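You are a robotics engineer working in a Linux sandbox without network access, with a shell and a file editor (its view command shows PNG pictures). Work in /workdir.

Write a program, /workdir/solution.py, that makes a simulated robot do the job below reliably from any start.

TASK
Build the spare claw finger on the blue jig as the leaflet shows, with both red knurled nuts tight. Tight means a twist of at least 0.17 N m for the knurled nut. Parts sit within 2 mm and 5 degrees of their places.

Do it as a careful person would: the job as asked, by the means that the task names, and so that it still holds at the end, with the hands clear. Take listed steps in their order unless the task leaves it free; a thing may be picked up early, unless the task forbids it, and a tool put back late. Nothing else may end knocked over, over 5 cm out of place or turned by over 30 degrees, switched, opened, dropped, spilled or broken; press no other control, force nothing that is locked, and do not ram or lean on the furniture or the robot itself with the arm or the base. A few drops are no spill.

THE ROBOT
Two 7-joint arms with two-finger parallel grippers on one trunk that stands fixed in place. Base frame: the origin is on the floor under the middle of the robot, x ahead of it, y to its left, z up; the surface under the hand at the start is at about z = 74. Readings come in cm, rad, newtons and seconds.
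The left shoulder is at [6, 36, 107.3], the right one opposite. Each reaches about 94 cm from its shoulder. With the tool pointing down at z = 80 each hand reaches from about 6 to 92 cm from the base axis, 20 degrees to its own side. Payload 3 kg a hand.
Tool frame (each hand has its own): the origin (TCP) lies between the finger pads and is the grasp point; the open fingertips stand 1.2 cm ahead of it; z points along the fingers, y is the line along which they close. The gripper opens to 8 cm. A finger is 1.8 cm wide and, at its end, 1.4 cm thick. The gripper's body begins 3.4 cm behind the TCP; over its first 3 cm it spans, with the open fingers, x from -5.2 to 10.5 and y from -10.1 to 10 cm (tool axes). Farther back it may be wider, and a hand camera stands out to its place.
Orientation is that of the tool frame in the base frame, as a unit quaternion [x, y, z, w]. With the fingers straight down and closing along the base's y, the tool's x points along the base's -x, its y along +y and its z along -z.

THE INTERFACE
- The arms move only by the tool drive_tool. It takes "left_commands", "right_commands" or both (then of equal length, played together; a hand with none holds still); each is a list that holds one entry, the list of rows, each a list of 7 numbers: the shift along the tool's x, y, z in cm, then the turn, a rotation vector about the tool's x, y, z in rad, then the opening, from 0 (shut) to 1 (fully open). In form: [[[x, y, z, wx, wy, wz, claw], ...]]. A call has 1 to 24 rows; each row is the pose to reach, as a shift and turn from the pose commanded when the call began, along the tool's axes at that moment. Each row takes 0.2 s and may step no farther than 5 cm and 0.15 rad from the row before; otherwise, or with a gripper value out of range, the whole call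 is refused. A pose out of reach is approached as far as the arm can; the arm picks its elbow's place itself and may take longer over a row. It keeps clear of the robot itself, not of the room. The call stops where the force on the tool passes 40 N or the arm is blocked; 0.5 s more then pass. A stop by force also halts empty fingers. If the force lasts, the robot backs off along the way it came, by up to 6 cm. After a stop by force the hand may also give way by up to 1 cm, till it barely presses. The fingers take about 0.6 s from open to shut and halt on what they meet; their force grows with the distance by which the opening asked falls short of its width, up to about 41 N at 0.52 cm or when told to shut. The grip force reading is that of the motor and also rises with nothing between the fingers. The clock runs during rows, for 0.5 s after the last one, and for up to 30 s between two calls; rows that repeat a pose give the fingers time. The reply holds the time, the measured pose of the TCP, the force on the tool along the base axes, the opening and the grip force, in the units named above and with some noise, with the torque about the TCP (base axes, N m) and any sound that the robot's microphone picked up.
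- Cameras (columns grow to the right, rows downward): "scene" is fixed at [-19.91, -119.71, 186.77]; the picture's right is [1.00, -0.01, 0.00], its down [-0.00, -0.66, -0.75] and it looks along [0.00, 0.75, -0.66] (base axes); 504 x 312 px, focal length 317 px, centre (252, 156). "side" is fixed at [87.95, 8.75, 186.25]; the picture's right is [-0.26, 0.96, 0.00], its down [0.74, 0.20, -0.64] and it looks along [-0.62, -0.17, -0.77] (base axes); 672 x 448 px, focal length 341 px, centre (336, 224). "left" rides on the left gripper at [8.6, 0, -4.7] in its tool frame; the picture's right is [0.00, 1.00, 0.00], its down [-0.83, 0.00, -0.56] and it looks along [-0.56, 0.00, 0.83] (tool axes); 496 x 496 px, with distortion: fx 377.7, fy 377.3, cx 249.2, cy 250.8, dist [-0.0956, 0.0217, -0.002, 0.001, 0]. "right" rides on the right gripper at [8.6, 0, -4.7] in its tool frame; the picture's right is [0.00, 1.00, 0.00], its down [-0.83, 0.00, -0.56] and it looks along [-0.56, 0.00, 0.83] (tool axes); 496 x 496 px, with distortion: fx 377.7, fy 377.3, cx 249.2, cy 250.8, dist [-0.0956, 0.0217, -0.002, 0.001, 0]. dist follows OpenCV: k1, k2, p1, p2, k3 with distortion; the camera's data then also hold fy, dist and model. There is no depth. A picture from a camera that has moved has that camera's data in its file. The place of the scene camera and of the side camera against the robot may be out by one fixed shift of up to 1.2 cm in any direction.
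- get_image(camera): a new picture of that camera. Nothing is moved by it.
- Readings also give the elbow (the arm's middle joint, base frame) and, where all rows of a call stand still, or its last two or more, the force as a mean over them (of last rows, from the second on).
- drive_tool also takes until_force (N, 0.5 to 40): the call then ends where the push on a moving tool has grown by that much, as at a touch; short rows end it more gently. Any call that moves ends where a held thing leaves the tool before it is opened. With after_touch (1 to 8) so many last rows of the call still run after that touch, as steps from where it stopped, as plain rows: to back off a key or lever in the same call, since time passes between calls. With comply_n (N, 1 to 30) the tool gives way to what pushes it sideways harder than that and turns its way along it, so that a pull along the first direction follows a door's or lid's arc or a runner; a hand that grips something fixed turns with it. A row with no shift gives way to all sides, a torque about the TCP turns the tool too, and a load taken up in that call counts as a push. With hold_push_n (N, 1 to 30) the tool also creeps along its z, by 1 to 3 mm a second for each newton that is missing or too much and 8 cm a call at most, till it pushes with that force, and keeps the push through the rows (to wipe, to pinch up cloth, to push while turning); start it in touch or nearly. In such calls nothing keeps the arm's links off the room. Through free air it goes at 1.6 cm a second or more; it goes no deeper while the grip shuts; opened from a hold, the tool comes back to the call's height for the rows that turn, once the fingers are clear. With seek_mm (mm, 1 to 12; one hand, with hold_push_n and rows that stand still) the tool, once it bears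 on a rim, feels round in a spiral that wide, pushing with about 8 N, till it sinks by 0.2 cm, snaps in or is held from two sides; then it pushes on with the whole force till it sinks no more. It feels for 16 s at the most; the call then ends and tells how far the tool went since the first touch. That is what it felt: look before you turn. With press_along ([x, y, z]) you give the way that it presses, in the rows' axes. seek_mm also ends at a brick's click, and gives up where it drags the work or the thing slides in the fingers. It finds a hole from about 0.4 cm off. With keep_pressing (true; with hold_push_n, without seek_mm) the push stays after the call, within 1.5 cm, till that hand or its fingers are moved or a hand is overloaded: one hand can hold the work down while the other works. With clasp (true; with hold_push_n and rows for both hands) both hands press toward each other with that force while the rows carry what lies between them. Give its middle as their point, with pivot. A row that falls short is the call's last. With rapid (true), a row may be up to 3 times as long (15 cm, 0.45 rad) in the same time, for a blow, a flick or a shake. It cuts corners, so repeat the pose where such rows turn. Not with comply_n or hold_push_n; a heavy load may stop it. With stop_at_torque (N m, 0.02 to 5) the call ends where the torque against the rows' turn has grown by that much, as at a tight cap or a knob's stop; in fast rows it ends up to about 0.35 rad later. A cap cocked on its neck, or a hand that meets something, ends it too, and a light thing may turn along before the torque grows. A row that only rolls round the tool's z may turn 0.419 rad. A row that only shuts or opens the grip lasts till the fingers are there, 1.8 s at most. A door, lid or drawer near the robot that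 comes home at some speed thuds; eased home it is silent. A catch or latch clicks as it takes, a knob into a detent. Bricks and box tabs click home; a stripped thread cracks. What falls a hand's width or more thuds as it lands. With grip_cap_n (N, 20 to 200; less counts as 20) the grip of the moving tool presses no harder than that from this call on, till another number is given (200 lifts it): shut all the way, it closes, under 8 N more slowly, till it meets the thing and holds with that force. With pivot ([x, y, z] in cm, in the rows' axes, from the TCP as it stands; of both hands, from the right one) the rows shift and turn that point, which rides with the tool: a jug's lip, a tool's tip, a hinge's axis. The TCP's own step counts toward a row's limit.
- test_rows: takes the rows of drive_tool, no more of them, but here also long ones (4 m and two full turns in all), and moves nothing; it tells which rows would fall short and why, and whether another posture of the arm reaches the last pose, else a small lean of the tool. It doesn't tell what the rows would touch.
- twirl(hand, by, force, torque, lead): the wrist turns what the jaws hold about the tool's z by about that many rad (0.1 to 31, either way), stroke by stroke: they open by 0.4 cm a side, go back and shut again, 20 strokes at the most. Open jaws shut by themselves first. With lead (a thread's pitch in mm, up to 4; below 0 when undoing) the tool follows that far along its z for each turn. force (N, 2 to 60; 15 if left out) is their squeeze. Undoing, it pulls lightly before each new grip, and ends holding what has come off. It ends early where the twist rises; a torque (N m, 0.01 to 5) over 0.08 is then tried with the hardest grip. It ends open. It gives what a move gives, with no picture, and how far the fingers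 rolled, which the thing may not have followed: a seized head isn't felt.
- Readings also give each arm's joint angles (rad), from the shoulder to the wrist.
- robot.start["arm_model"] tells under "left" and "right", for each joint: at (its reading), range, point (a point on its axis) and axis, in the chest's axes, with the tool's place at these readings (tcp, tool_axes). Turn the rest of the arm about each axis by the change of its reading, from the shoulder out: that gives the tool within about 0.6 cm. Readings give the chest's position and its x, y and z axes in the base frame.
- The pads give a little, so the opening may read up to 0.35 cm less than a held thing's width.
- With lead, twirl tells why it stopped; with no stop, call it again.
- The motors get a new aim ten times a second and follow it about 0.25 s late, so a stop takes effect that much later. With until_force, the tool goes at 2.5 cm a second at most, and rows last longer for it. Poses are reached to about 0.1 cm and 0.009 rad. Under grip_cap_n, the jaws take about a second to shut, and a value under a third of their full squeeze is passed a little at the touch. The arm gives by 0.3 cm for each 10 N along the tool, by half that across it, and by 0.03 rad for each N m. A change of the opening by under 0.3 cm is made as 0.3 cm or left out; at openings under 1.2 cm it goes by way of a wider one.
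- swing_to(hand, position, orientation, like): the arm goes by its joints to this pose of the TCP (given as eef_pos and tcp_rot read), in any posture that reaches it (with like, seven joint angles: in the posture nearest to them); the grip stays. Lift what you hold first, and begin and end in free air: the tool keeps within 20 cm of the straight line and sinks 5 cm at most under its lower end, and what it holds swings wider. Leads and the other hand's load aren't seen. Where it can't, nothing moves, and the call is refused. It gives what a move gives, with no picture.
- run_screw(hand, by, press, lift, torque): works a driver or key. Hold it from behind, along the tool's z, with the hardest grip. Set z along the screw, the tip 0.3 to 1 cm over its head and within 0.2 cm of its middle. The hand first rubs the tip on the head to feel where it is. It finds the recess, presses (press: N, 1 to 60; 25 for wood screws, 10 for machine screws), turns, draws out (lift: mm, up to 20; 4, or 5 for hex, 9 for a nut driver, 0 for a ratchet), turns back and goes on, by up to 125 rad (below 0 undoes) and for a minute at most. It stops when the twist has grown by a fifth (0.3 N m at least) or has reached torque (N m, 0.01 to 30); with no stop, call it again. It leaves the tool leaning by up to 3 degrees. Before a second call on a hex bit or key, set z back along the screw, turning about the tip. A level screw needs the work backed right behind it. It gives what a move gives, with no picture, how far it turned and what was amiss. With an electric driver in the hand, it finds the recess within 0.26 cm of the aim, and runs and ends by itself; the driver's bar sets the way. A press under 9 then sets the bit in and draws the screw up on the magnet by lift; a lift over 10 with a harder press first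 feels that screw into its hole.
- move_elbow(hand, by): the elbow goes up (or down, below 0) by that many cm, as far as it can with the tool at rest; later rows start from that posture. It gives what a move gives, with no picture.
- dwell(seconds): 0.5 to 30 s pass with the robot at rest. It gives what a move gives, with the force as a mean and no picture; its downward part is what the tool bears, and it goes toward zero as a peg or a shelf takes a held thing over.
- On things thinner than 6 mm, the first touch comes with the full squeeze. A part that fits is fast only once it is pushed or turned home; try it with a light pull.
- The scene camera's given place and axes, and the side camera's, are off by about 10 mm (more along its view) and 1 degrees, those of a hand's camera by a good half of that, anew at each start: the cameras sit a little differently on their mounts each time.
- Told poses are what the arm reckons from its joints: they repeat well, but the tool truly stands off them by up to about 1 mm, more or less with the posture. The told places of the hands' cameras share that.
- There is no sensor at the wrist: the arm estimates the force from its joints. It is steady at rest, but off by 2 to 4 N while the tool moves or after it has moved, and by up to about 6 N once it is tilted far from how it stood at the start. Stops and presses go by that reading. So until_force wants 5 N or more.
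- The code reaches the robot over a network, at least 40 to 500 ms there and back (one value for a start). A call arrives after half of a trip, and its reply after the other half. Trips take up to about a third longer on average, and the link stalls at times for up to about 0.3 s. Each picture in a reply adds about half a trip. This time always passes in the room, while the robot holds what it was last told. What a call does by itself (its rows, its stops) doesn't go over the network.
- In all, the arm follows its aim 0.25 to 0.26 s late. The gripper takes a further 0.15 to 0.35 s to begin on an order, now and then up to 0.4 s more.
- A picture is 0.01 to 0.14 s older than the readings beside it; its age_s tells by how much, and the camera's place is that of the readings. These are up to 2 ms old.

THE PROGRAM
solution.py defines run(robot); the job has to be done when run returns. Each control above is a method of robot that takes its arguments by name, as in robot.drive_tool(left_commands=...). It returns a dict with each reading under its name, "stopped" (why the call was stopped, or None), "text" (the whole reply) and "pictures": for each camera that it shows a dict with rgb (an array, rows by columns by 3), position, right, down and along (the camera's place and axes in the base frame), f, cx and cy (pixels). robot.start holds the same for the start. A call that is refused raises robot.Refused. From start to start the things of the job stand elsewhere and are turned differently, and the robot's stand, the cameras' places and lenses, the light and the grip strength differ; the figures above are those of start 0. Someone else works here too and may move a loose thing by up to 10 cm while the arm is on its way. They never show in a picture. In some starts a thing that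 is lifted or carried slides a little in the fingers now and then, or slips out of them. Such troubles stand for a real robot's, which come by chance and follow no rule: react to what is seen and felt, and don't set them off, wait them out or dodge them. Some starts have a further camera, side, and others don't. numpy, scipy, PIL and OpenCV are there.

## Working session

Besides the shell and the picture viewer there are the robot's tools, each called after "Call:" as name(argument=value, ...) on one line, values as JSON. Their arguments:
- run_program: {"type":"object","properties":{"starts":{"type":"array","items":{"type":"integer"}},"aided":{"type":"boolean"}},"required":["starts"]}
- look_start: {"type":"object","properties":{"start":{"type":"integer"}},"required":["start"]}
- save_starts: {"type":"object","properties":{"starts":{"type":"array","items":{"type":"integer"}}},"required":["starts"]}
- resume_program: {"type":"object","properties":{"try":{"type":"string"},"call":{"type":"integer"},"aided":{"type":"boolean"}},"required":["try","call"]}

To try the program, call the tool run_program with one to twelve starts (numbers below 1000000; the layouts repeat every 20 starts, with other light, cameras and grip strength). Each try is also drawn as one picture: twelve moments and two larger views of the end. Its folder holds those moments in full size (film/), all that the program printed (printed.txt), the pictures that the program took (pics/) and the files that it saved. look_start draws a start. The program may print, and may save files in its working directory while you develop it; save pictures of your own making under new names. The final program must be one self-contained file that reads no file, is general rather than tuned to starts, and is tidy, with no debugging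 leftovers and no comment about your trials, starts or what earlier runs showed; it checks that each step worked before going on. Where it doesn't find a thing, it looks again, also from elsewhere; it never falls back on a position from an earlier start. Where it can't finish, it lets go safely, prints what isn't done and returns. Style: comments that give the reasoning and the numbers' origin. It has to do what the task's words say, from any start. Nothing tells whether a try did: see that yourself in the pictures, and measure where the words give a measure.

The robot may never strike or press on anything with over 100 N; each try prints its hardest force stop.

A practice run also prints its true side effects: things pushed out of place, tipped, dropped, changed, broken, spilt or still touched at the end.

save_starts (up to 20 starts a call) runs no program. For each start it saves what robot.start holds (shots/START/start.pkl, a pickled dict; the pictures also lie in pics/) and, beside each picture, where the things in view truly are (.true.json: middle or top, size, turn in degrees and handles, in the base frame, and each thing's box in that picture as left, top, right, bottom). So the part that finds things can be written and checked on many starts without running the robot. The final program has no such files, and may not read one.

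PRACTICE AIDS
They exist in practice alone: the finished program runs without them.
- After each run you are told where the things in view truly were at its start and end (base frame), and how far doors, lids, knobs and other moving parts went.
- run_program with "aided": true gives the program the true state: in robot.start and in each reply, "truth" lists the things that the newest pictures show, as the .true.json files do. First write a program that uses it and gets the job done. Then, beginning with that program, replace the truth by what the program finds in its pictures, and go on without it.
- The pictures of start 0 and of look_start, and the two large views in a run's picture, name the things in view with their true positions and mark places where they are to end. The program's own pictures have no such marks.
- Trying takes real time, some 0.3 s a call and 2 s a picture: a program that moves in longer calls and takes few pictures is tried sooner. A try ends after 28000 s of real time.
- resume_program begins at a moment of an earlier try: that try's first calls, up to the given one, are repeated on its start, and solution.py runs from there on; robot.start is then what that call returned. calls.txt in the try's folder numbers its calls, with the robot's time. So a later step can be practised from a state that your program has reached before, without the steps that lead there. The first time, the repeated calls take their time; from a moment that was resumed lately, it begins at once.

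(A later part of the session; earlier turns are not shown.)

```bash
cd /workdir; cat > dump.py <<'E'
import json,glob,pickle,sys
for s in range(20):
    T={}
    for f in glob.glob(f'shots/{s}/pics/*.true.json'):
        for t in json.load(open(f))['things']:
            T[(t['name'],tuple(t['centre']))]=t
    d=pickle.load(open(f'shots/{s}/start.pkl','rb'))
    print('== start',s,d['left_eef_pos'],d['right_eef_pos'],list(d['pictures']), d['chest position'])
    for k in sorted(T):
        t=T[k]
        print('   ',t['name'],t['centre'],t.get('size'),t.get('yaw'),t.get('tilt'),t.get('foot_top_z'))
E
python3 dump.py
```

```text
== start 0 [48.32, 4.4, 101.9] [54.22, -36.99, 104.96] ['scene', 'right', 'left', 'side'] [-0.01, -0.01, 107.3]
    black spacer [45.4, -36.3, 76.1] [1.3, 1.3, 2.0] 79.0 0 [75.1, 77.1]
    black spacer [58.8, -39.5, 75.0] [1.3, 1.3, 2.0] -78.0 0 [74.0, 76.0]
    bolt board [50.5, -27.5, 75.1] [18.0, 18.0, 2.3] -90.0 0 [74.0, 76.3]
    claw finger leaflet [78.2, -2.6, 87.3] [42.0, 19.3, 26.5] -78.0 0 [74.0, 100.5]
    finger jig [53.5, -3.0, 75.2] [22.0, 9.0, 2.4] -90.0 0 [74.0, 76.4]
    finger plate [45.5, 21.9, 76.3] [19.2, 5.8, 0.4] -77.0 0 [76.1, 76.5]
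    finger plate [53.7, 23.7, 76.3] [19.2, 5.8, 0.4] -77.0 0 [76.1, 76.5]
    grip roller [48.2, -31.7, 76.4] [2.2, 2.2, 2.7] -8.0 0 [75.1, 77.8]
    hex bolt [47.9, -23.3, 77.1] [1.0, 1.2, 4.0] 118.0 0 [75.1, 79.1]
    hex bolt [59.1, -22.3, 77.1] [1.0, 1.2, 4.0] -26.0 0 [75.1, 79.1]
    knurled nut [41.8, -23.3, 75.8] [2.3, 2.3, 1.5] -43.0 0 [75.1, 76.6]
    knurled nut [49.7, -17.6, 75.1] [2.3, 2.3, 1.5] -14.0 55 [73.4, 76.7]
    pivot bushing [61.8, -28.1, 74.8] [1.6, 1.6, 2.7] 90.0 90 [73.7, 75.9]
    plate board [49.8, 22.4, 75.0] [22.0, 18.0, 2.1] -77.0 0 [74.0, 76.1]
    towel [81.2, -36.3, 76.4] None None None None
== start 1 [55.93, 15.48, 101.34] [54.98, -28.33, 98.96] ['scene', 'right', 'left', 'side'] [0.0, 0.02, 107.31]
    black spacer [48.6, -22.8, 76.1] [1.3, 1.3, 2.0] 112.0 0 [75.1, 77.1]
    black spacer [63.4, -28.5, 74.7] [1.3, 1.3, 2.0] -164.0 90 [73.8, 75.5]
    bolt board [56.9, -16.4, 75.1] [18.0, 18.0, 2.3] -103.0 0 [74.0, 76.3]
    claw finger leaflet [86.6, 6.7, 87.3] [42.0, 19.3, 26.5] -98.0 0 [74.0, 100.5]
    finger jig [58.5, 7.0, 75.2] [22.0, 9.0, 2.4] -90.0 0 [74.0, 76.4]
    finger plate [49.8, 33.1, 76.3] [19.2, 5.8, 0.4] -72.0 0 [76.1, 76.5]
    finger plate [57.8, 35.7, 76.3] [19.2, 5.8, 0.4] -72.0 0 [76.1, 76.5]
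    grip roller [65.9, -7.9, 75.3] [2.2, 2.2, 2.7] -114.0 25 [73.4, 77.2]
    hex bolt [55.3, -11.6, 77.1] [1.0, 1.2, 4.0] 156.0 0 [75.1, 79.1]
    knurled nut [46.2, -17.1, 75.0] [2.3, 2.3, 1.5] 87.0 48 [73.5, 76.5]
    knurled nut [65.3, -16.8, 75.9] [2.3, 2.3, 1.5] -84.0 3 [75.1, 76.7]
    pivot bushing [56.8, -21.2, 76.5] [1.6, 1.6, 2.7] 176.0 0 [75.1, 77.8]
    plate board [54.0, 34.1, 75.0] [22.0, 18.0, 2.1] -72.0 0 [74.0, 76.1]
    towel [86.2, -26.3, 76.4] None None None None
== start 2 [55.62, 25.32, 98.81] [63.89, -23.96, 104.37] ['scene', 'right', 'left', 'side'] [0.0, -0.01, 107.3]
    black spacer [60.8, -24.8, 75.0] [1.3, 1.3, 2.0] -168.0 0 [74.0, 76.0]
    bolt board [55.5, -12.5, 75.1] [18.0, 18.0, 2.3] -90.0 0 [74.0, 76.3]
    claw finger leaflet [88.2, 12.5, 87.3] [42.0, 19.3, 26.5] -96.0 0 [74.0, 100.5]
    finger jig [58.5, 12.0, 75.2] [22.0, 9.0, 2.4] -90.0 0 [74.0, 76.4]
    finger plate [46.3, 38.4, 76.3] [19.2, 5.8, 0.4] -82.0 0 [76.1, 76.5]
    finger plate [54.7, 39.6, 76.3] [19.2, 5.8, 0.4] -82.0 0 [76.1, 76.5]
    grip roller [50.2, -0.8, 75.1] [2.2, 2.2, 2.7] -177.0 90 [73.6, 76.6]
    hex bolt [58.2, -8.2, 77.1] [1.0, 1.2, 4.0] -118.0 0 [75.1, 79.1]
    knurled nut [45.5, -5.3, 75.0] [2.3, 2.3, 1.5] 171.0 30 [73.7, 76.3]
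    knurled nut [61.9, -2.5, 75.0] [2.3, 2.3, 1.5] 83.0 25 [73.7, 76.2]
    pivot bushing [59.4, -16.2, 76.5] [1.6, 1.6, 2.7] -76.0 0 [75.1, 77.8]
    plate board [50.7, 38.6, 75.0] [22.0, 18.0, 2.1] -82.0 0 [74.0, 76.1]
    team t-shirt [83.5, 50.8, 76.6] None None None None
    towel [86.2, -21.3, 76.4] None None None None
== start 3 [56.23, 18.57, 101.59] [46.37, -30.34, 106.6] ['scene', 'right', 'left', 'side'] [-0.0, 0.0, 107.29]
    black spacer [44.4, -31.3, 75.0] [1.3, 1.3, 2.0] -66.0 0 [74.0, 76.0]
    black spacer [47.8, -33.0, 75.0] [1.3, 1.3, 2.0] -77.0 0 [74.0, 76.0]
    bolt board [55.5, -22.5, 75.1] [18.0, 18.0, 2.3] -90.0 0 [74.0, 76.3]
    claw finger leaflet [91.1, 1.2, 87.3] [42.0, 19.3, 26.5] -80.0 0 [74.0, 100.5]
    finger jig [58.5, 2.0, 75.2] [22.0, 9.0, 2.4] -90.0 0 [74.0, 76.4]
    finger plate [54.8, 29.8, 76.3] [19.2, 5.8, 0.4] -98.0 0 [76.1, 76.5]
    finger plate [63.2, 28.7, 76.3] [19.2, 5.8, 0.4] -98.0 0 [76.1, 76.5]
    grip roller [58.6, -23.7, 76.4] [2.2, 2.2, 2.7] -13.0 25 [74.6, 78.2]
    hex bolt [67.0, -16.9, 74.4] [1.0, 1.2, 4.0] -91.0 94 [73.5, 75.3]
    hex bolt [67.1, -25.8, 74.4] [1.0, 1.2, 4.0] 165.0 94 [73.8, 75.0]
    knurled nut [47.0, -26.7, 75.8] [2.3, 2.3, 1.5] 142.0 0 [75.1, 76.6]
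    knurled nut [50.8, -18.6, 75.8] [2.3, 2.3, 1.5] -143.0 0 [75.1, 76.6]
    pivot bushing [46.7, -14.4, 76.5] [1.6, 1.6, 2.7] 7.0 0 [75.1, 77.8]
    plate board [59.1, 28.8, 75.0] [22.0, 18.0, 2.1] -98.0 0 [74.0, 76.1]
    team t-shirt [83.5, 40.8, 76.6] None None None None
== start 4 [61.11, 17.17, 98.53] [49.7, -32.95, 99.11] ['scene', 'right', 'left', 'side'] [0.0, -0.0, 107.3]
    black spacer [55.7, -34.2, 75.0] [1.3, 1.3, 2.0] -118.0 0 [74.0, 76.0]
    black spacer [65.8, -30.8, 75.0] [1.3, 1.3, 2.0] 21.0 0 [74.0, 76.0]
    bolt board [55.5, -22.5, 75.1] [18.0, 18.0, 2.3] -90.0 0 [74.0, 76.3]
    claw finger leaflet [85.3, 1.3, 87.3] [42.0, 19.3, 26.5] -83.0 0 [74.0, 100.5]
    finger jig [58.5, 2.0, 75.2] [22.0, 9.0, 2.4] -90.0 0 [74.0, 76.4]
    finger plate [50.4, 31.0, 76.3] [19.2, 5.8, 0.4] -107.0 0 [76.1, 76.5]
    finger plate [58.4, 28.5, 76.3] [19.2, 5.8, 0.4] -107.0 0 [76.1, 76.5]
    grip roller [47.8, -26.6, 76.4] [2.2, 2.2, 2.7] -180.0 0 [75.1, 77.8]
    hex bolt [44.0, -17.0, 74.4] [1.0, 1.2, 4.0] -82.0 94 [73.5, 75.3]
    hex bolt [52.1, -16.6, 77.1] [1.0, 1.2, 4.0] 12.0 0 [75.1, 79.1]
    knurled nut [52.1, -24.7, 75.8] [2.3, 2.3, 1.5] 103.0 0 [75.1, 76.6]
    knurled nut [58.0, -24.2, 75.9] [2.3, 2.3, 1.5] 82.0 4 [75.1, 76.7]
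    pivot bushing [65.7, -15.5, 75.2] [1.6, 1.6, 2.7] -101.0 127 [73.6, 76.8]
    plate board [54.4, 29.3, 75.0] [22.0, 18.0, 2.1] -107.0 0 [74.0, 76.1]
    team t-shirt [83.5, 40.8, 76.6] None None None None
    towel [86.2, -31.3, 76.4] None None None None
== start 5 [62.23, 29.3, 98.74] [51.83, -11.18, 99.45] ['scene', 'right', 'left', 'side'] [0.01, 0.01, 107.3]
    black spacer [45.0, -18.7, 75.0] [1.3, 1.3, 2.0] -1.0 0 [74.0, 76.0]
    black spacer [57.3, -16.1, 76.1] [1.3, 1.3, 2.0] 78.0 0 [75.1, 77.1]
    bolt board [50.5, -7.5, 75.1] [18.0, 18.0, 2.3] -90.0 0 [74.0, 76.3]
    claw finger leaflet [80.0, 18.1, 87.3] [42.0, 19.3, 26.5] -80.0 0 [74.0, 100.5]
    finger jig [53.5, 17.0, 75.2] [22.0, 9.0, 2.4] -90.0 0 [74.0, 76.4]
    finger plate [48.4, 47.0, 76.3] [19.2, 5.8, 0.4] -113.0 0 [76.1, 76.5]
    finger plate [56.1, 43.7, 76.3] [19.2, 5.8, 0.4] -113.0 0 [76.1, 76.5]
    grip roller [54.0, -9.3, 76.5] [2.2, 2.2, 2.7] -157.0 61 [74.7, 78.3]
    hex bolt [60.2, -6.1, 76.0] [1.0, 1.2, 4.0] -50.0 0 [74.0, 78.0]
    hex bolt [61.2, 3.6, 74.4] [1.0, 1.2, 4.0] -23.0 94 [73.5, 75.3]
    knurled nut [47.1, 2.5, 75.0] [2.3, 2.3, 1.5] 62.0 26 [73.6, 76.3]
    pivot bushing [45.8, -11.1, 76.5] [1.6, 1.6, 2.7] 98.0 0 [75.1, 77.8]
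    plate board [52.2, 44.9, 75.0] [22.0, 18.0, 2.1] -113.0 0 [74.0, 76.1]
    team t-shirt [78.5, 55.8, 76.6] None None None None
    towel [81.2, -16.3, 76.4] None None None None
== start 6 [40.83, 4.74, 105.26] [53.17, -35.72, 101.04] ['scene', 'right', 'left', 'side'] [0.01, -0.0, 107.27]
    black spacer [62.5, -31.1, 75.0] [1.3, 1.3, 2.0] 132.0 0 [74.0, 76.0]
    bolt board [50.5, -22.5, 75.1] [18.0, 18.0, 2.3] -90.0 0 [74.0, 76.3]
    finger jig [53.5, 2.0, 75.2] [22.0, 9.0, 2.4] -90.0 0 [74.0, 76.4]
    finger plate [47.4, 30.9, 76.3] [19.2, 5.8, 0.4] -112.0 0 [76.1, 76.5]
    finger plate [55.2, 27.8, 76.3] [19.2, 5.8, 0.4] -112.0 0 [76.1, 76.5]
    grip roller [53.0, -17.8, 76.5] [2.2, 2.2, 2.7] -131.0 58 [74.5, 78.5]
    hex bolt [56.5, -13.6, 77.1] [1.0, 1.2, 4.0] 143.0 0 [75.1, 79.1]
    hex bolt [59.3, -17.4, 77.1] [1.0, 1.2, 4.0] 40.0 0 [75.1, 79.1]
    knurled nut [44.7, -22.5, 75.8] [2.3, 2.3, 1.5] -90.0 0 [75.1, 76.6]
    knurled nut [44.7, -16.9, 75.8] [2.3, 2.3, 1.5] -90.0 0 [75.1, 76.6]
    pivot bushing [54.1, -26.9, 76.5] [1.6, 1.6, 2.7] -19.0 0 [75.1, 77.8]
    plate board [51.2, 28.9, 75.0] [22.0, 18.0, 2.1] -112.0 0 [74.0, 76.1]
    towel [81.2, -31.3, 76.4] None None None None
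== start 7 [62.06, 20.54, 108.58] [53.98, -24.97, 106.2] ['scene', 'right', 'left', 'side'] [0.0, -0.0, 107.3]
    black spacer [45.2, -25.2, 75.0] [1.3, 1.3, 2.0] -52.0 0 [74.0, 76.0]
    black spacer [61.2, -26.3, 75.0] [1.3, 1.3, 2.0] -147.0 0 [74.0, 76.0]
    bolt board [50.2, -12.6, 75.1] [18.0, 18.0, 2.3] -95.0 0 [74.0, 76.3]
    claw finger leaflet [86.6, 11.2, 87.3] [42.0, 19.3, 26.5] -84.0 0 [74.0, 100.5]
    finger jig [53.5, 12.0, 75.2] [22.0, 9.0, 2.4] -90.0 0 [74.0, 76.4]
    finger plate [41.9, 36.9, 76.3] [19.2, 5.8, 0.4] -67.0 0 [76.1, 76.5]
    finger plate [49.6, 40.2, 76.3] [19.2, 5.8, 0.4] -67.0 0 [76.1, 76.5]
    grip roller [41.6, -10.8, 76.4] [2.2, 2.2, 2.7] -162.0 0 [75.1, 77.8]
    hex bolt [47.2, -10.3, 77.1] [1.0, 1.2, 4.0] -101.0 0 [75.1, 79.1]
    hex bolt [48.5, -2.8, 76.0] [1.0, 1.2, 4.0] 17.0 0 [74.0, 78.0]
    pivot bushing [61.9, -12.5, 74.8] [1.6, 1.6, 2.7] 84.0 90 [73.8, 75.7]
    plate board [46.0, 38.2, 75.0] [22.0, 18.0, 2.1] -67.0 0 [74.0, 76.1]
    towel [81.2, -21.3, 76.4] None None None None
== start 8 [46.43, 33.55, 99.84] [65.57, -13.47, 106.95] ['scene', 'right', 'left', 'side'] [-0.01, -0.01, 107.29]
    black spacer [48.5, -13.3, 76.1] [1.3, 1.3, 2.0] -122.0 0 [75.1, 77.1]
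    black spacer [58.1, -21.6, 75.0] [1.3, 1.3, 2.0] -2.0 0 [74.0, 76.0]
    bolt board [52.2, -6.8, 75.1] [18.0, 18.0, 2.3] -81.0 0 [74.0, 76.3]
    claw finger leaflet [82.2, 17.2, 87.3] [42.0, 19.3, 26.5] -105.0 0 [74.0, 100.5]
    finger jig [53.5, 17.0, 75.2] [22.0, 9.0, 2.4] -90.0 0 [74.0, 76.4]
    finger plate [50.0, 45.1, 76.3] [19.2, 5.8, 0.4] -89.0 0 [76.1, 76.5]
    finger plate [58.4, 45.2, 76.3] [19.2, 5.8, 0.4] -89.0 0 [76.1, 76.5]
    grip roller [55.3, -6.7, 76.4] [2.2, 2.2, 2.7] 107.0 0 [75.1, 77.8]
    hex bolt [59.0, 1.7, 77.1] [1.0, 1.2, 4.0] 74.0 0 [75.1, 79.1]
    knurled nut [41.0, 0.9, 75.0] [2.3, 2.3, 1.5] -104.0 24 [73.8, 76.1]
    knurled nut [48.5, 4.6, 74.7] [2.3, 2.3, 1.5] 39.0 180 [74.0, 75.5]
    pivot bushing [44.1, -3.7, 76.5] [1.6, 1.6, 2.7] 146.0 0 [75.1, 77.8]
    plate board [54.3, 44.7, 75.0] [22.0, 18.0, 2.1] -89.0 0 [74.0, 76.1]
    towel [81.2, -16.3, 76.4] None None None None
== start 9 [57.19, 20.33, 106.89] [49.57, -25.02, 98.39] ['scene', 'right', 'left', 'side'] [-0.0, -0.0, 107.31]
    black spacer [42.9, -24.4, 75.0] [1.3, 1.3, 2.0] 60.0 0 [74.0, 76.0]
    black spacer [51.0, -26.2, 76.1] [1.3, 1.3, 2.0] -87.0 0 [75.1, 77.1]
    bolt board [55.5, -17.5, 75.1] [18.0, 18.0, 2.3] -90.0 0 [74.0, 76.3]
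    claw finger leaflet [82.0, 4.4, 87.3] [42.0, 19.3, 26.5] -90.0 0 [74.0, 100.5]
    finger jig [58.5, 7.0, 75.2] [22.0, 9.0, 2.4] -90.0 0 [74.0, 76.4]
    finger plate [49.2, 34.4, 76.3] [19.2, 5.8, 0.4] -103.0 0 [76.1, 76.5]
    finger plate [57.3, 32.4, 76.3] [19.2, 5.8, 0.4] -103.0 0 [76.1, 76.5]
    grip roller [49.3, -17.8, 76.4] [2.2, 2.2, 2.7] 45.0 0 [75.1, 77.8]
    hex bolt [51.1, -7.9, 76.0] [1.0, 1.2, 4.0] -27.0 0 [74.0, 78.0]
    hex bolt [59.0, -19.7, 77.1] [1.0, 1.2, 4.0] 103.0 0 [75.1, 79.1]
    knurled nut [65.5, -22.5, 75.0] [2.3, 2.3, 1.5] 26.0 24 [73.7, 76.3]
    knurled nut [65.8, -7.8, 75.1] [2.3, 2.3, 1.5] 117.0 90 [73.9, 76.4]
    pivot bushing [46.6, -22.6, 76.5] [1.6, 1.6, 2.7] -121.0 0 [75.1, 77.8]
    plate board [53.2, 33.0, 75.0] [22.0, 18.0, 2.1] -103.0 0 [74.0, 76.1]
    towel [86.2, -26.3, 76.4] None None None None
== start 10 [64.45, 19.95, 101.49] [54.12, -33.31, 104.73] ['scene', 'right', 'left', 'side'] [-0.01, 0.01, 107.29]
    black spacer [52.8, -31.9, 75.0] [1.3, 1.3, 2.0] -152.0 0 [74.0, 76.0]
    black spacer [53.0, -27.4, 75.0] [1.3, 1.3, 2.0] -107.0 0 [74.0, 76.0]
    bolt board [56.0, -17.6, 75.1] [18.0, 18.0, 2.3] -92.0 0 [74.0, 76.3]
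    claw finger leaflet [89.6, 6.1, 87.3] [42.0, 19.3, 26.5] -92.0 0 [74.0, 100.5]
    finger jig [58.5, 7.0, 75.2] [22.0, 9.0, 2.4] -90.0 0 [74.0, 76.4]
    finger plate [54.4, 33.6, 76.3] [19.2, 5.8, 0.4] -68.0 0 [76.1, 76.5]
    finger plate [62.2, 36.7, 76.3] [19.2, 5.8, 0.4] -68.0 0 [76.1, 76.5]
    hex bolt [58.5, -17.4, 77.1] [1.0, 1.2, 4.0] -166.0 0 [75.1, 79.1]
    hex bolt [64.7, -19.0, 77.1] [1.0, 1.2, 4.0] -56.0 0 [75.1, 79.1]
    knurled nut [50.2, -17.3, 75.8] [2.3, 2.3, 1.5] -92.0 0 [75.1, 76.6]
    pivot bushing [44.7, -13.7, 74.8] [1.6, 1.6, 2.7] 92.0 90 [73.8, 75.7]
    plate board [58.6, 34.8, 75.0] [22.0, 18.0, 2.1] -68.0 0 [74.0, 76.1]
    team t-shirt [83.5, 45.8, 76.6] None None None None
    towel [86.2, -26.3, 76.4] None None None None
== start 11 [56.45, 23.75, 108.49] [58.61, -29.58, 106.32] ['scene', 'right', 'left', 'side'] [-0.0, 0.0, 107.32]
    black spacer [55.9, -25.4, 76.1] [1.3, 1.3, 2.0] 154.0 0 [75.1, 77.1]
    black spacer [61.2, -32.5, 75.0] [1.3, 1.3, 2.0] -61.0 0 [74.0, 76.0]
    bolt board [59.9, -17.9, 75.1] [18.0, 18.0, 2.3] -85.0 0 [74.0, 76.3]
    finger jig [63.5, 7.0, 75.2] [22.0, 9.0, 2.4] -90.0 0 [74.0, 76.4]
    finger plate [51.4, 33.6, 76.3] [19.2, 5.8, 0.4] -88.0 0 [76.1, 76.5]
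    finger plate [59.8, 33.8, 76.3] [19.2, 5.8, 0.4] -88.0 0 [76.1, 76.5]
    grip roller [49.3, -16.9, 75.3] [2.2, 2.2, 2.7] -98.0 25 [73.5, 77.1]
    hex bolt [51.1, -7.1, 74.4] [1.0, 1.2, 4.0] 176.0 94 [73.5, 75.3]
    hex bolt [67.8, -5.6, 74.9] [1.0, 1.2, 4.0] -82.0 77 [74.0, 75.8]
    knurled nut [53.7, -12.8, 75.8] [2.3, 2.3, 1.5] -85.0 0 [75.1, 76.6]
    knurled nut [54.6, -17.1, 75.8] [2.3, 2.3, 1.5] 10.0 0 [75.1, 76.6]
    pivot bushing [63.8, -21.1, 76.5] [1.6, 1.6, 2.7] -88.0 0 [75.1, 77.8]
    plate board [55.7, 33.3, 75.0] [22.0, 18.0, 2.1] -88.0 0 [74.0, 76.1]
    towel [91.2, -26.3, 76.4] None None None None
== start 12 [57.69, 18.39, 100.49] [57.21, -26.29, 106.07] ['scene', 'right', 'left', 'side'] [0.02, 0.01, 107.32]
    black spacer [48.1, -30.6, 75.0] [1.3, 1.3, 2.0] -139.0 0 [74.0, 76.0]
    black spacer [64.2, -23.5, 75.0] [1.3, 1.3, 2.0] 127.0 0 [74.0, 76.0]
    bolt board [50.5, -17.5, 75.1] [18.0, 18.0, 2.3] -90.0 0 [74.0, 76.3]
    claw finger leaflet [84.4, 7.7, 87.3] [42.0, 19.3, 26.5] -99.0 0 [74.0, 100.5]
    finger jig [53.5, 7.0, 75.2] [22.0, 9.0, 2.4] -90.0 0 [74.0, 76.4]
    finger plate [45.7, 32.4, 76.3] [19.2, 5.8, 0.4] -86.0 0 [76.1, 76.5]
    finger plate [54.1, 33.0, 76.3] [19.2, 5.8, 0.4] -86.0 0 [76.1, 76.5]
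    grip roller [56.8, -21.5, 76.4] [2.2, 2.2, 2.7] -174.0 25 [74.5, 78.3]
    hex bolt [48.2, -18.3, 77.1] [1.0, 1.2, 4.0] -59.0 0 [75.1, 79.1]
    knurled nut [52.7, -21.4, 75.8] [2.3, 2.3, 1.5] 33.0 0 [75.1, 76.6]
    pivot bushing [53.8, -7.4, 74.8] [1.6, 1.6, 2.7] 103.0 90 [73.7, 75.9]
    plate board [50.1, 32.3, 75.0] [22.0, 18.0, 2.1] -86.0 0 [74.0, 76.1]
    team t-shirt [78.5, 45.8, 76.6] None None None None
    towel [81.2, -26.3, 76.4] None None None None
== start 13 [60.1, 27.24, 102.0] [48.4, -22.48, 104.85] ['scene', 'right', 'left', 'side'] [0.01, -0.0, 107.31]
    black spacer [45.0, -28.0, 75.0] [1.3, 1.3, 2.0] 6.0 0 [74.0, 76.0]
    black spacer [49.0, -29.2, 75.0] [1.3, 1.3, 2.0] 25.0 0 [74.0, 76.0]
    bolt board [50.5, -17.5, 75.1] [18.0, 18.0, 2.3] -90.0 0 [74.0, 76.3]
    claw finger leaflet [84.2, 8.1, 87.3] [42.0, 19.3, 26.5] -100.0 0 [74.0, 100.5]
    finger jig [53.5, 7.0, 75.2] [22.0, 9.0, 2.4] -90.0 0 [74.0, 76.4]
    finger plate [50.6, 36.2, 76.3] [19.2, 5.8, 0.4] -87.0 0 [76.1, 76.5]
    finger plate [59.0, 36.7, 76.3] [19.2, 5.8, 0.4] -87.0 0 [76.1, 76.5]
    grip roller [53.3, -16.0, 76.4] [2.2, 2.2, 2.7] 156.0 25 [74.5, 78.3]
    hex bolt [50.3, -20.9, 77.1] [1.0, 1.2, 4.0] -131.0 0 [75.1, 79.1]
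    hex bolt [60.2, -20.3, 76.0] [1.0, 1.2, 4.0] -12.0 0 [74.0, 78.0]
    knurled nut [41.6, -17.2, 75.8] [2.3, 2.3, 1.5] 28.0 0 [75.1, 76.6]
    knurled nut [47.2, -7.5, 75.0] [2.3, 2.3, 1.5] -112.0 26 [73.6, 76.3]
    pivot bushing [53.9, -9.9, 76.5] [1.6, 1.6, 2.7] -52.0 0 [75.1, 77.8]
    plate board [54.9, 36.1, 75.0] [22.0, 18.0, 2.1] -87.0 0 [74.0, 76.1]
    team t-shirt [78.5, 45.8, 76.6] None None None None
    towel [81.2, -26.3, 76.4] None None None None
== start 14 [58.52, 19.18, 108.59] [62.5, -29.1, 101.52] ['scene', 'right', 'left', 'side'] [0.01, 0.0, 107.28]
    black spacer [58.3, -31.7, 75.0] [1.3, 1.3, 2.0] 100.0 0 [74.0, 76.0]
    bolt board [52.7, -17.6, 75.1] [18.0, 18.0, 2.3] -94.0 0 [74.0, 76.3]
    claw finger leaflet [85.3, 7.0, 87.3] [42.0, 19.3, 26.5] -96.0 0 [74.0, 100.5]
    finger jig [53.5, 7.0, 75.2] [22.0, 9.0, 2.4] -90.0 0 [74.0, 76.4]
    finger plate [49.7, 34.2, 76.3] [19.2, 5.8, 0.4] -69.0 0 [76.1, 76.5]
    finger plate [57.5, 37.3, 76.3] [19.2, 5.8, 0.4] -69.0 0 [76.1, 76.5]
    grip roller [56.2, -16.2, 76.5] [2.2, 2.2, 2.7] -118.0 63 [74.5, 78.4]
    hex bolt [59.2, -8.2, 76.0] [1.0, 1.2, 4.0] -78.0 0 [74.0, 78.0]
    plate board [53.8, 35.4, 75.0] [22.0, 18.0, 2.1] -69.0 0 [74.0, 76.1]
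    towel [81.2, -26.3, 76.4] None None None None
== start 15 [49.25, 18.73, 99.86] [54.92, -32.59, 99.69] ['scene', 'right', 'left', 'side'] [0.01, 0.01, 107.3]
    black spacer [48.5, -29.1, 75.0] [1.3, 1.3, 2.0] -106.0 0 [74.0, 76.0]
    black spacer [48.6, -23.5, 76.1] [1.3, 1.3, 2.0] 145.0 0 [75.1, 77.1]
    bolt board [55.5, -17.5, 75.1] [18.0, 18.0, 2.3] -90.0 0 [74.0, 76.3]
    finger jig [58.5, 7.0, 75.2] [22.0, 9.0, 2.4] -90.0 0 [74.0, 76.4]
    finger plate [55.2, 33.3, 76.3] [19.2, 5.8, 0.4] -94.0 0 [76.1, 76.5]
    finger plate [63.6, 32.8, 76.3] [19.2, 5.8, 0.4] -94.0 0 [76.1, 76.5]
    grip roller [51.5, -12.0, 76.2] [2.2, 2.2, 2.7] 89.0 90 [74.9, 77.5]
    hex bolt [51.9, -5.2, 74.4] [1.0, 1.2, 4.0] -86.0 94 [73.8, 75.0]
    knurled nut [47.9, -19.5, 75.8] [2.3, 2.3, 1.5] -72.0 0 [75.1, 76.6]
    knurled nut [58.4, -21.9, 75.8] [2.3, 2.3, 1.5] -111.0 0 [75.1, 76.6]
    plate board [59.5, 32.6, 75.0] [22.0, 18.0, 2.1] -94.0 0 [74.0, 76.1]
    towel [86.2, -26.3, 76.4] None None None None
== start 16 [53.99, 21.04, 104.94] [46.28, -26.56, 106.96] ['scene', 'right', 'left', 'side'] [0.0, -0.0, 107.3]
    black spacer [45.3, -28.6, 75.0] [1.3, 1.3, 2.0] -1.0 0 [74.0, 76.0]
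    black spacer [61.3, -28.0, 75.0] [1.3, 1.3, 2.0] -94.0 0 [74.0, 76.0]
    bolt board [50.5, -17.5, 75.1] [18.0, 18.0, 2.3] -90.0 0 [74.0, 76.3]
    claw finger leaflet [78.1, 7.1, 87.3] [42.0, 19.3, 26.5] -93.0 0 [74.0, 100.5]
    finger jig [53.5, 7.0, 75.2] [22.0, 9.0, 2.4] -90.0 0 [74.0, 76.4]
    finger plate [43.0, 31.2, 76.3] [19.2, 5.8, 0.4] -88.0 0 [76.1, 76.5]
    finger plate [51.4, 31.4, 76.3] [19.2, 5.8, 0.4] -88.0 0 [76.1, 76.5]
    grip roller [47.5, -12.1, 76.4] [2.2, 2.2, 2.7] 159.0 0 [75.1, 77.8]
    hex bolt [57.1, -22.1, 77.1] [1.0, 1.2, 4.0] 171.0 0 [75.1, 79.1]
    hex bolt [59.4, -14.6, 77.1] [1.0, 1.2, 4.0] -118.0 0 [75.1, 79.1]
    knurled nut [43.0, -8.9, 75.8] [2.3, 2.3, 1.5] -166.0 0 [75.1, 76.6]
    knurled nut [43.5, -16.9, 75.8] [2.3, 2.3, 1.5] -19.0 0 [75.1, 76.6]
    pivot bushing [58.2, -5.7, 74.8] [1.6, 1.6, 2.7] -180.0 90 [73.7, 75.9]
    plate board [47.3, 30.9, 75.0] [22.0, 18.0, 2.1] -88.0 0 [74.0, 76.1]
    team t-shirt [78.5, 45.8, 76.6] None None None None
== start 17 [54.19, 16.46, 99.83] [52.97, -31.06, 100.76] ['scene', 'right', 'left', 'side'] [0.01, 0.01, 107.3]
    black spacer [58.7, -28.7, 76.1] [1.3, 1.3, 2.0] -142.0 0 [75.1, 77.1]
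    black spacer [59.2, -33.8, 75.0] [1.3, 1.3, 2.0] 144.0 0 [74.0, 76.0]
    bolt board [50.5, -22.5, 75.1] [18.0, 18.0, 2.3] -90.0 0 [74.0, 76.3]
    claw finger leaflet [86.3, 2.5, 87.3] [42.0, 19.3, 26.5] -104.0 0 [74.0, 100.5]
    finger jig [53.5, 2.0, 75.2] [22.0, 9.0, 2.4] -90.0 0 [74.0, 76.4]
    finger plate [51.6, 29.3, 76.3] [19.2, 5.8, 0.4] -90.0 0 [76.1, 76.5]
    finger plate [60.0, 29.3, 76.3] [19.2, 5.8, 0.4] -90.0 0 [76.1, 76.5]
    grip roller [54.0, -27.6, 76.4] [2.2, 2.2, 2.7] 45.0 0 [75.1, 77.8]
    hex bolt [45.5, -15.0, 77.1] [1.0, 1.2, 4.0] 71.0 0 [75.1, 79.1]
    hex bolt [55.6, -12.7, 76.0] [1.0, 1.2, 4.0] -133.0 0 [74.0, 78.0]
    pivot bushing [60.4, -17.1, 75.4] [1.6, 1.6, 2.7] 34.0 0 [74.0, 76.7]
    plate board [55.9, 28.9, 75.0] [22.0, 18.0, 2.1] -90.0 0 [74.0, 76.1]
    team t-shirt [78.5, 40.8, 76.6] None None None None
    towel [81.2, -31.3, 76.4] None None None None
== start 18 [60.47, 16.7, 107.12] [62.77, -28.11, 99.03] ['scene', 'right', 'left', 'side'] [0.0, -0.02, 107.31]
    black spacer [54.6, -25.7, 76.1] [1.3, 1.3, 2.0] -73.0 0 [75.1, 77.1]
    black spacer [66.2, -24.4, 75.0] [1.3, 1.3, 2.0] -14.0 0 [74.0, 76.0]
    bolt board [50.6, -17.2, 75.1] [18.0, 18.0, 2.3] -91.0 0 [74.0, 76.3]
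    claw finger leaflet [76.3, 7.8, 87.3] [42.0, 19.3, 26.5] -91.0 0 [74.0, 100.5]
    finger jig [53.5, 7.0, 75.2] [22.0, 9.0, 2.4] -90.0 0 [74.0, 76.4]
    finger plate [48.7, 34.7, 76.3] [19.2, 5.8, 0.4] -101.0 0 [76.1, 76.5]
    finger plate [57.0, 33.1, 76.3] [19.2, 5.8, 0.4] -101.0 0 [76.1, 76.5]
    knurled nut [52.5, -22.1, 75.8] [2.3, 2.3, 1.5] -30.0 0 [75.1, 76.6]
    pivot bushing [60.7, -9.0, 75.4] [1.6, 1.6, 2.7] 78.0 0 [74.0, 76.7]
    plate board [52.9, 33.4, 75.0] [22.0, 18.0, 2.1] -101.0 0 [74.0, 76.1]
    towel [81.2, -26.3, 76.4] None None None None
== start 19 [61.95, 25.19, 107.47] [58.03, -31.36, 105.31] ['scene', 'right', 'left', 'side'] [-0.01, -0.01, 107.3]
    black spacer [53.5, -23.7, 75.0] [1.3, 1.3, 2.0] -112.0 0 [74.0, 76.0]
    black spacer [57.3, -25.2, 75.0] [1.3, 1.3, 2.0] -23.0 0 [74.0, 76.0]
    bolt board [55.5, -12.5, 75.1] [18.0, 18.0, 2.3] -90.0 0 [74.0, 76.3]
    claw finger leaflet [93.1, 13.3, 87.3] [42.0, 19.3, 26.5] -98.0 0 [74.0, 100.5]
    finger jig [58.5, 12.0, 75.2] [22.0, 9.0, 2.4] -90.0 0 [74.0, 76.4]
    finger plate [53.3, 39.3, 76.3] [19.2, 5.8, 0.4] -69.0 0 [76.1, 76.5]
    finger plate [61.1, 42.3, 76.3] [19.2, 5.8, 0.4] -69.0 0 [76.1, 76.5]
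    grip roller [44.3, -12.2, 75.1] [2.2, 2.2, 2.7] -90.0 90 [73.8, 76.4]
    hex bolt [63.9, -8.5, 77.1] [1.0, 1.2, 4.0] -77.0 0 [75.1, 79.1]
    knurled nut [58.6, -13.7, 75.8] [2.3, 2.3, 1.5] -113.0 0 [75.1, 76.6]
    knurled nut [65.5, -16.4, 74.9] [2.3, 2.3, 1.5] 86.0 23 [73.8, 76.1]
    pivot bushing [49.7, -10.1, 76.5] [1.6, 1.6, 2.7] 6.0 0 [75.1, 77.8]
    plate board [57.5, 40.4, 75.0] [22.0, 18.0, 2.1] -69.0 0 [74.0, 76.1]
    towel [86.2, -21.3, 76.4] None None None None
```

```bash
cd /workdir; cat > mont.py <<'E'
import pickle,numpy as np,cv2
for cam in ['right','left','side']:
  for b in range(2):
    ims=[]
    for s in range(b*10,b*10+10):
        d=pickle.load(open(f'shots/{s}/start.pkl','rb'))
        im=d['pictures'][cam]['rgb'][:,:,::-1].copy()
        if cam=='side': im=cv2.resize(im[260:448,180:520],None,fx=1.45,fy=1.45)
        cv2.putText(im,str(s),(5,20),0,0.8,(0,0,255),2)
        ims.append(im)
    ims+= [ims[0]*0]*2
    cv2.imwrite(f'/tmp/m_{cam}{b}.png',np.vstack([np.hstack(ims[i:i+4]) for i in (0,4,8)]))
E
python3 mont.py
```

```text
(no output)
```

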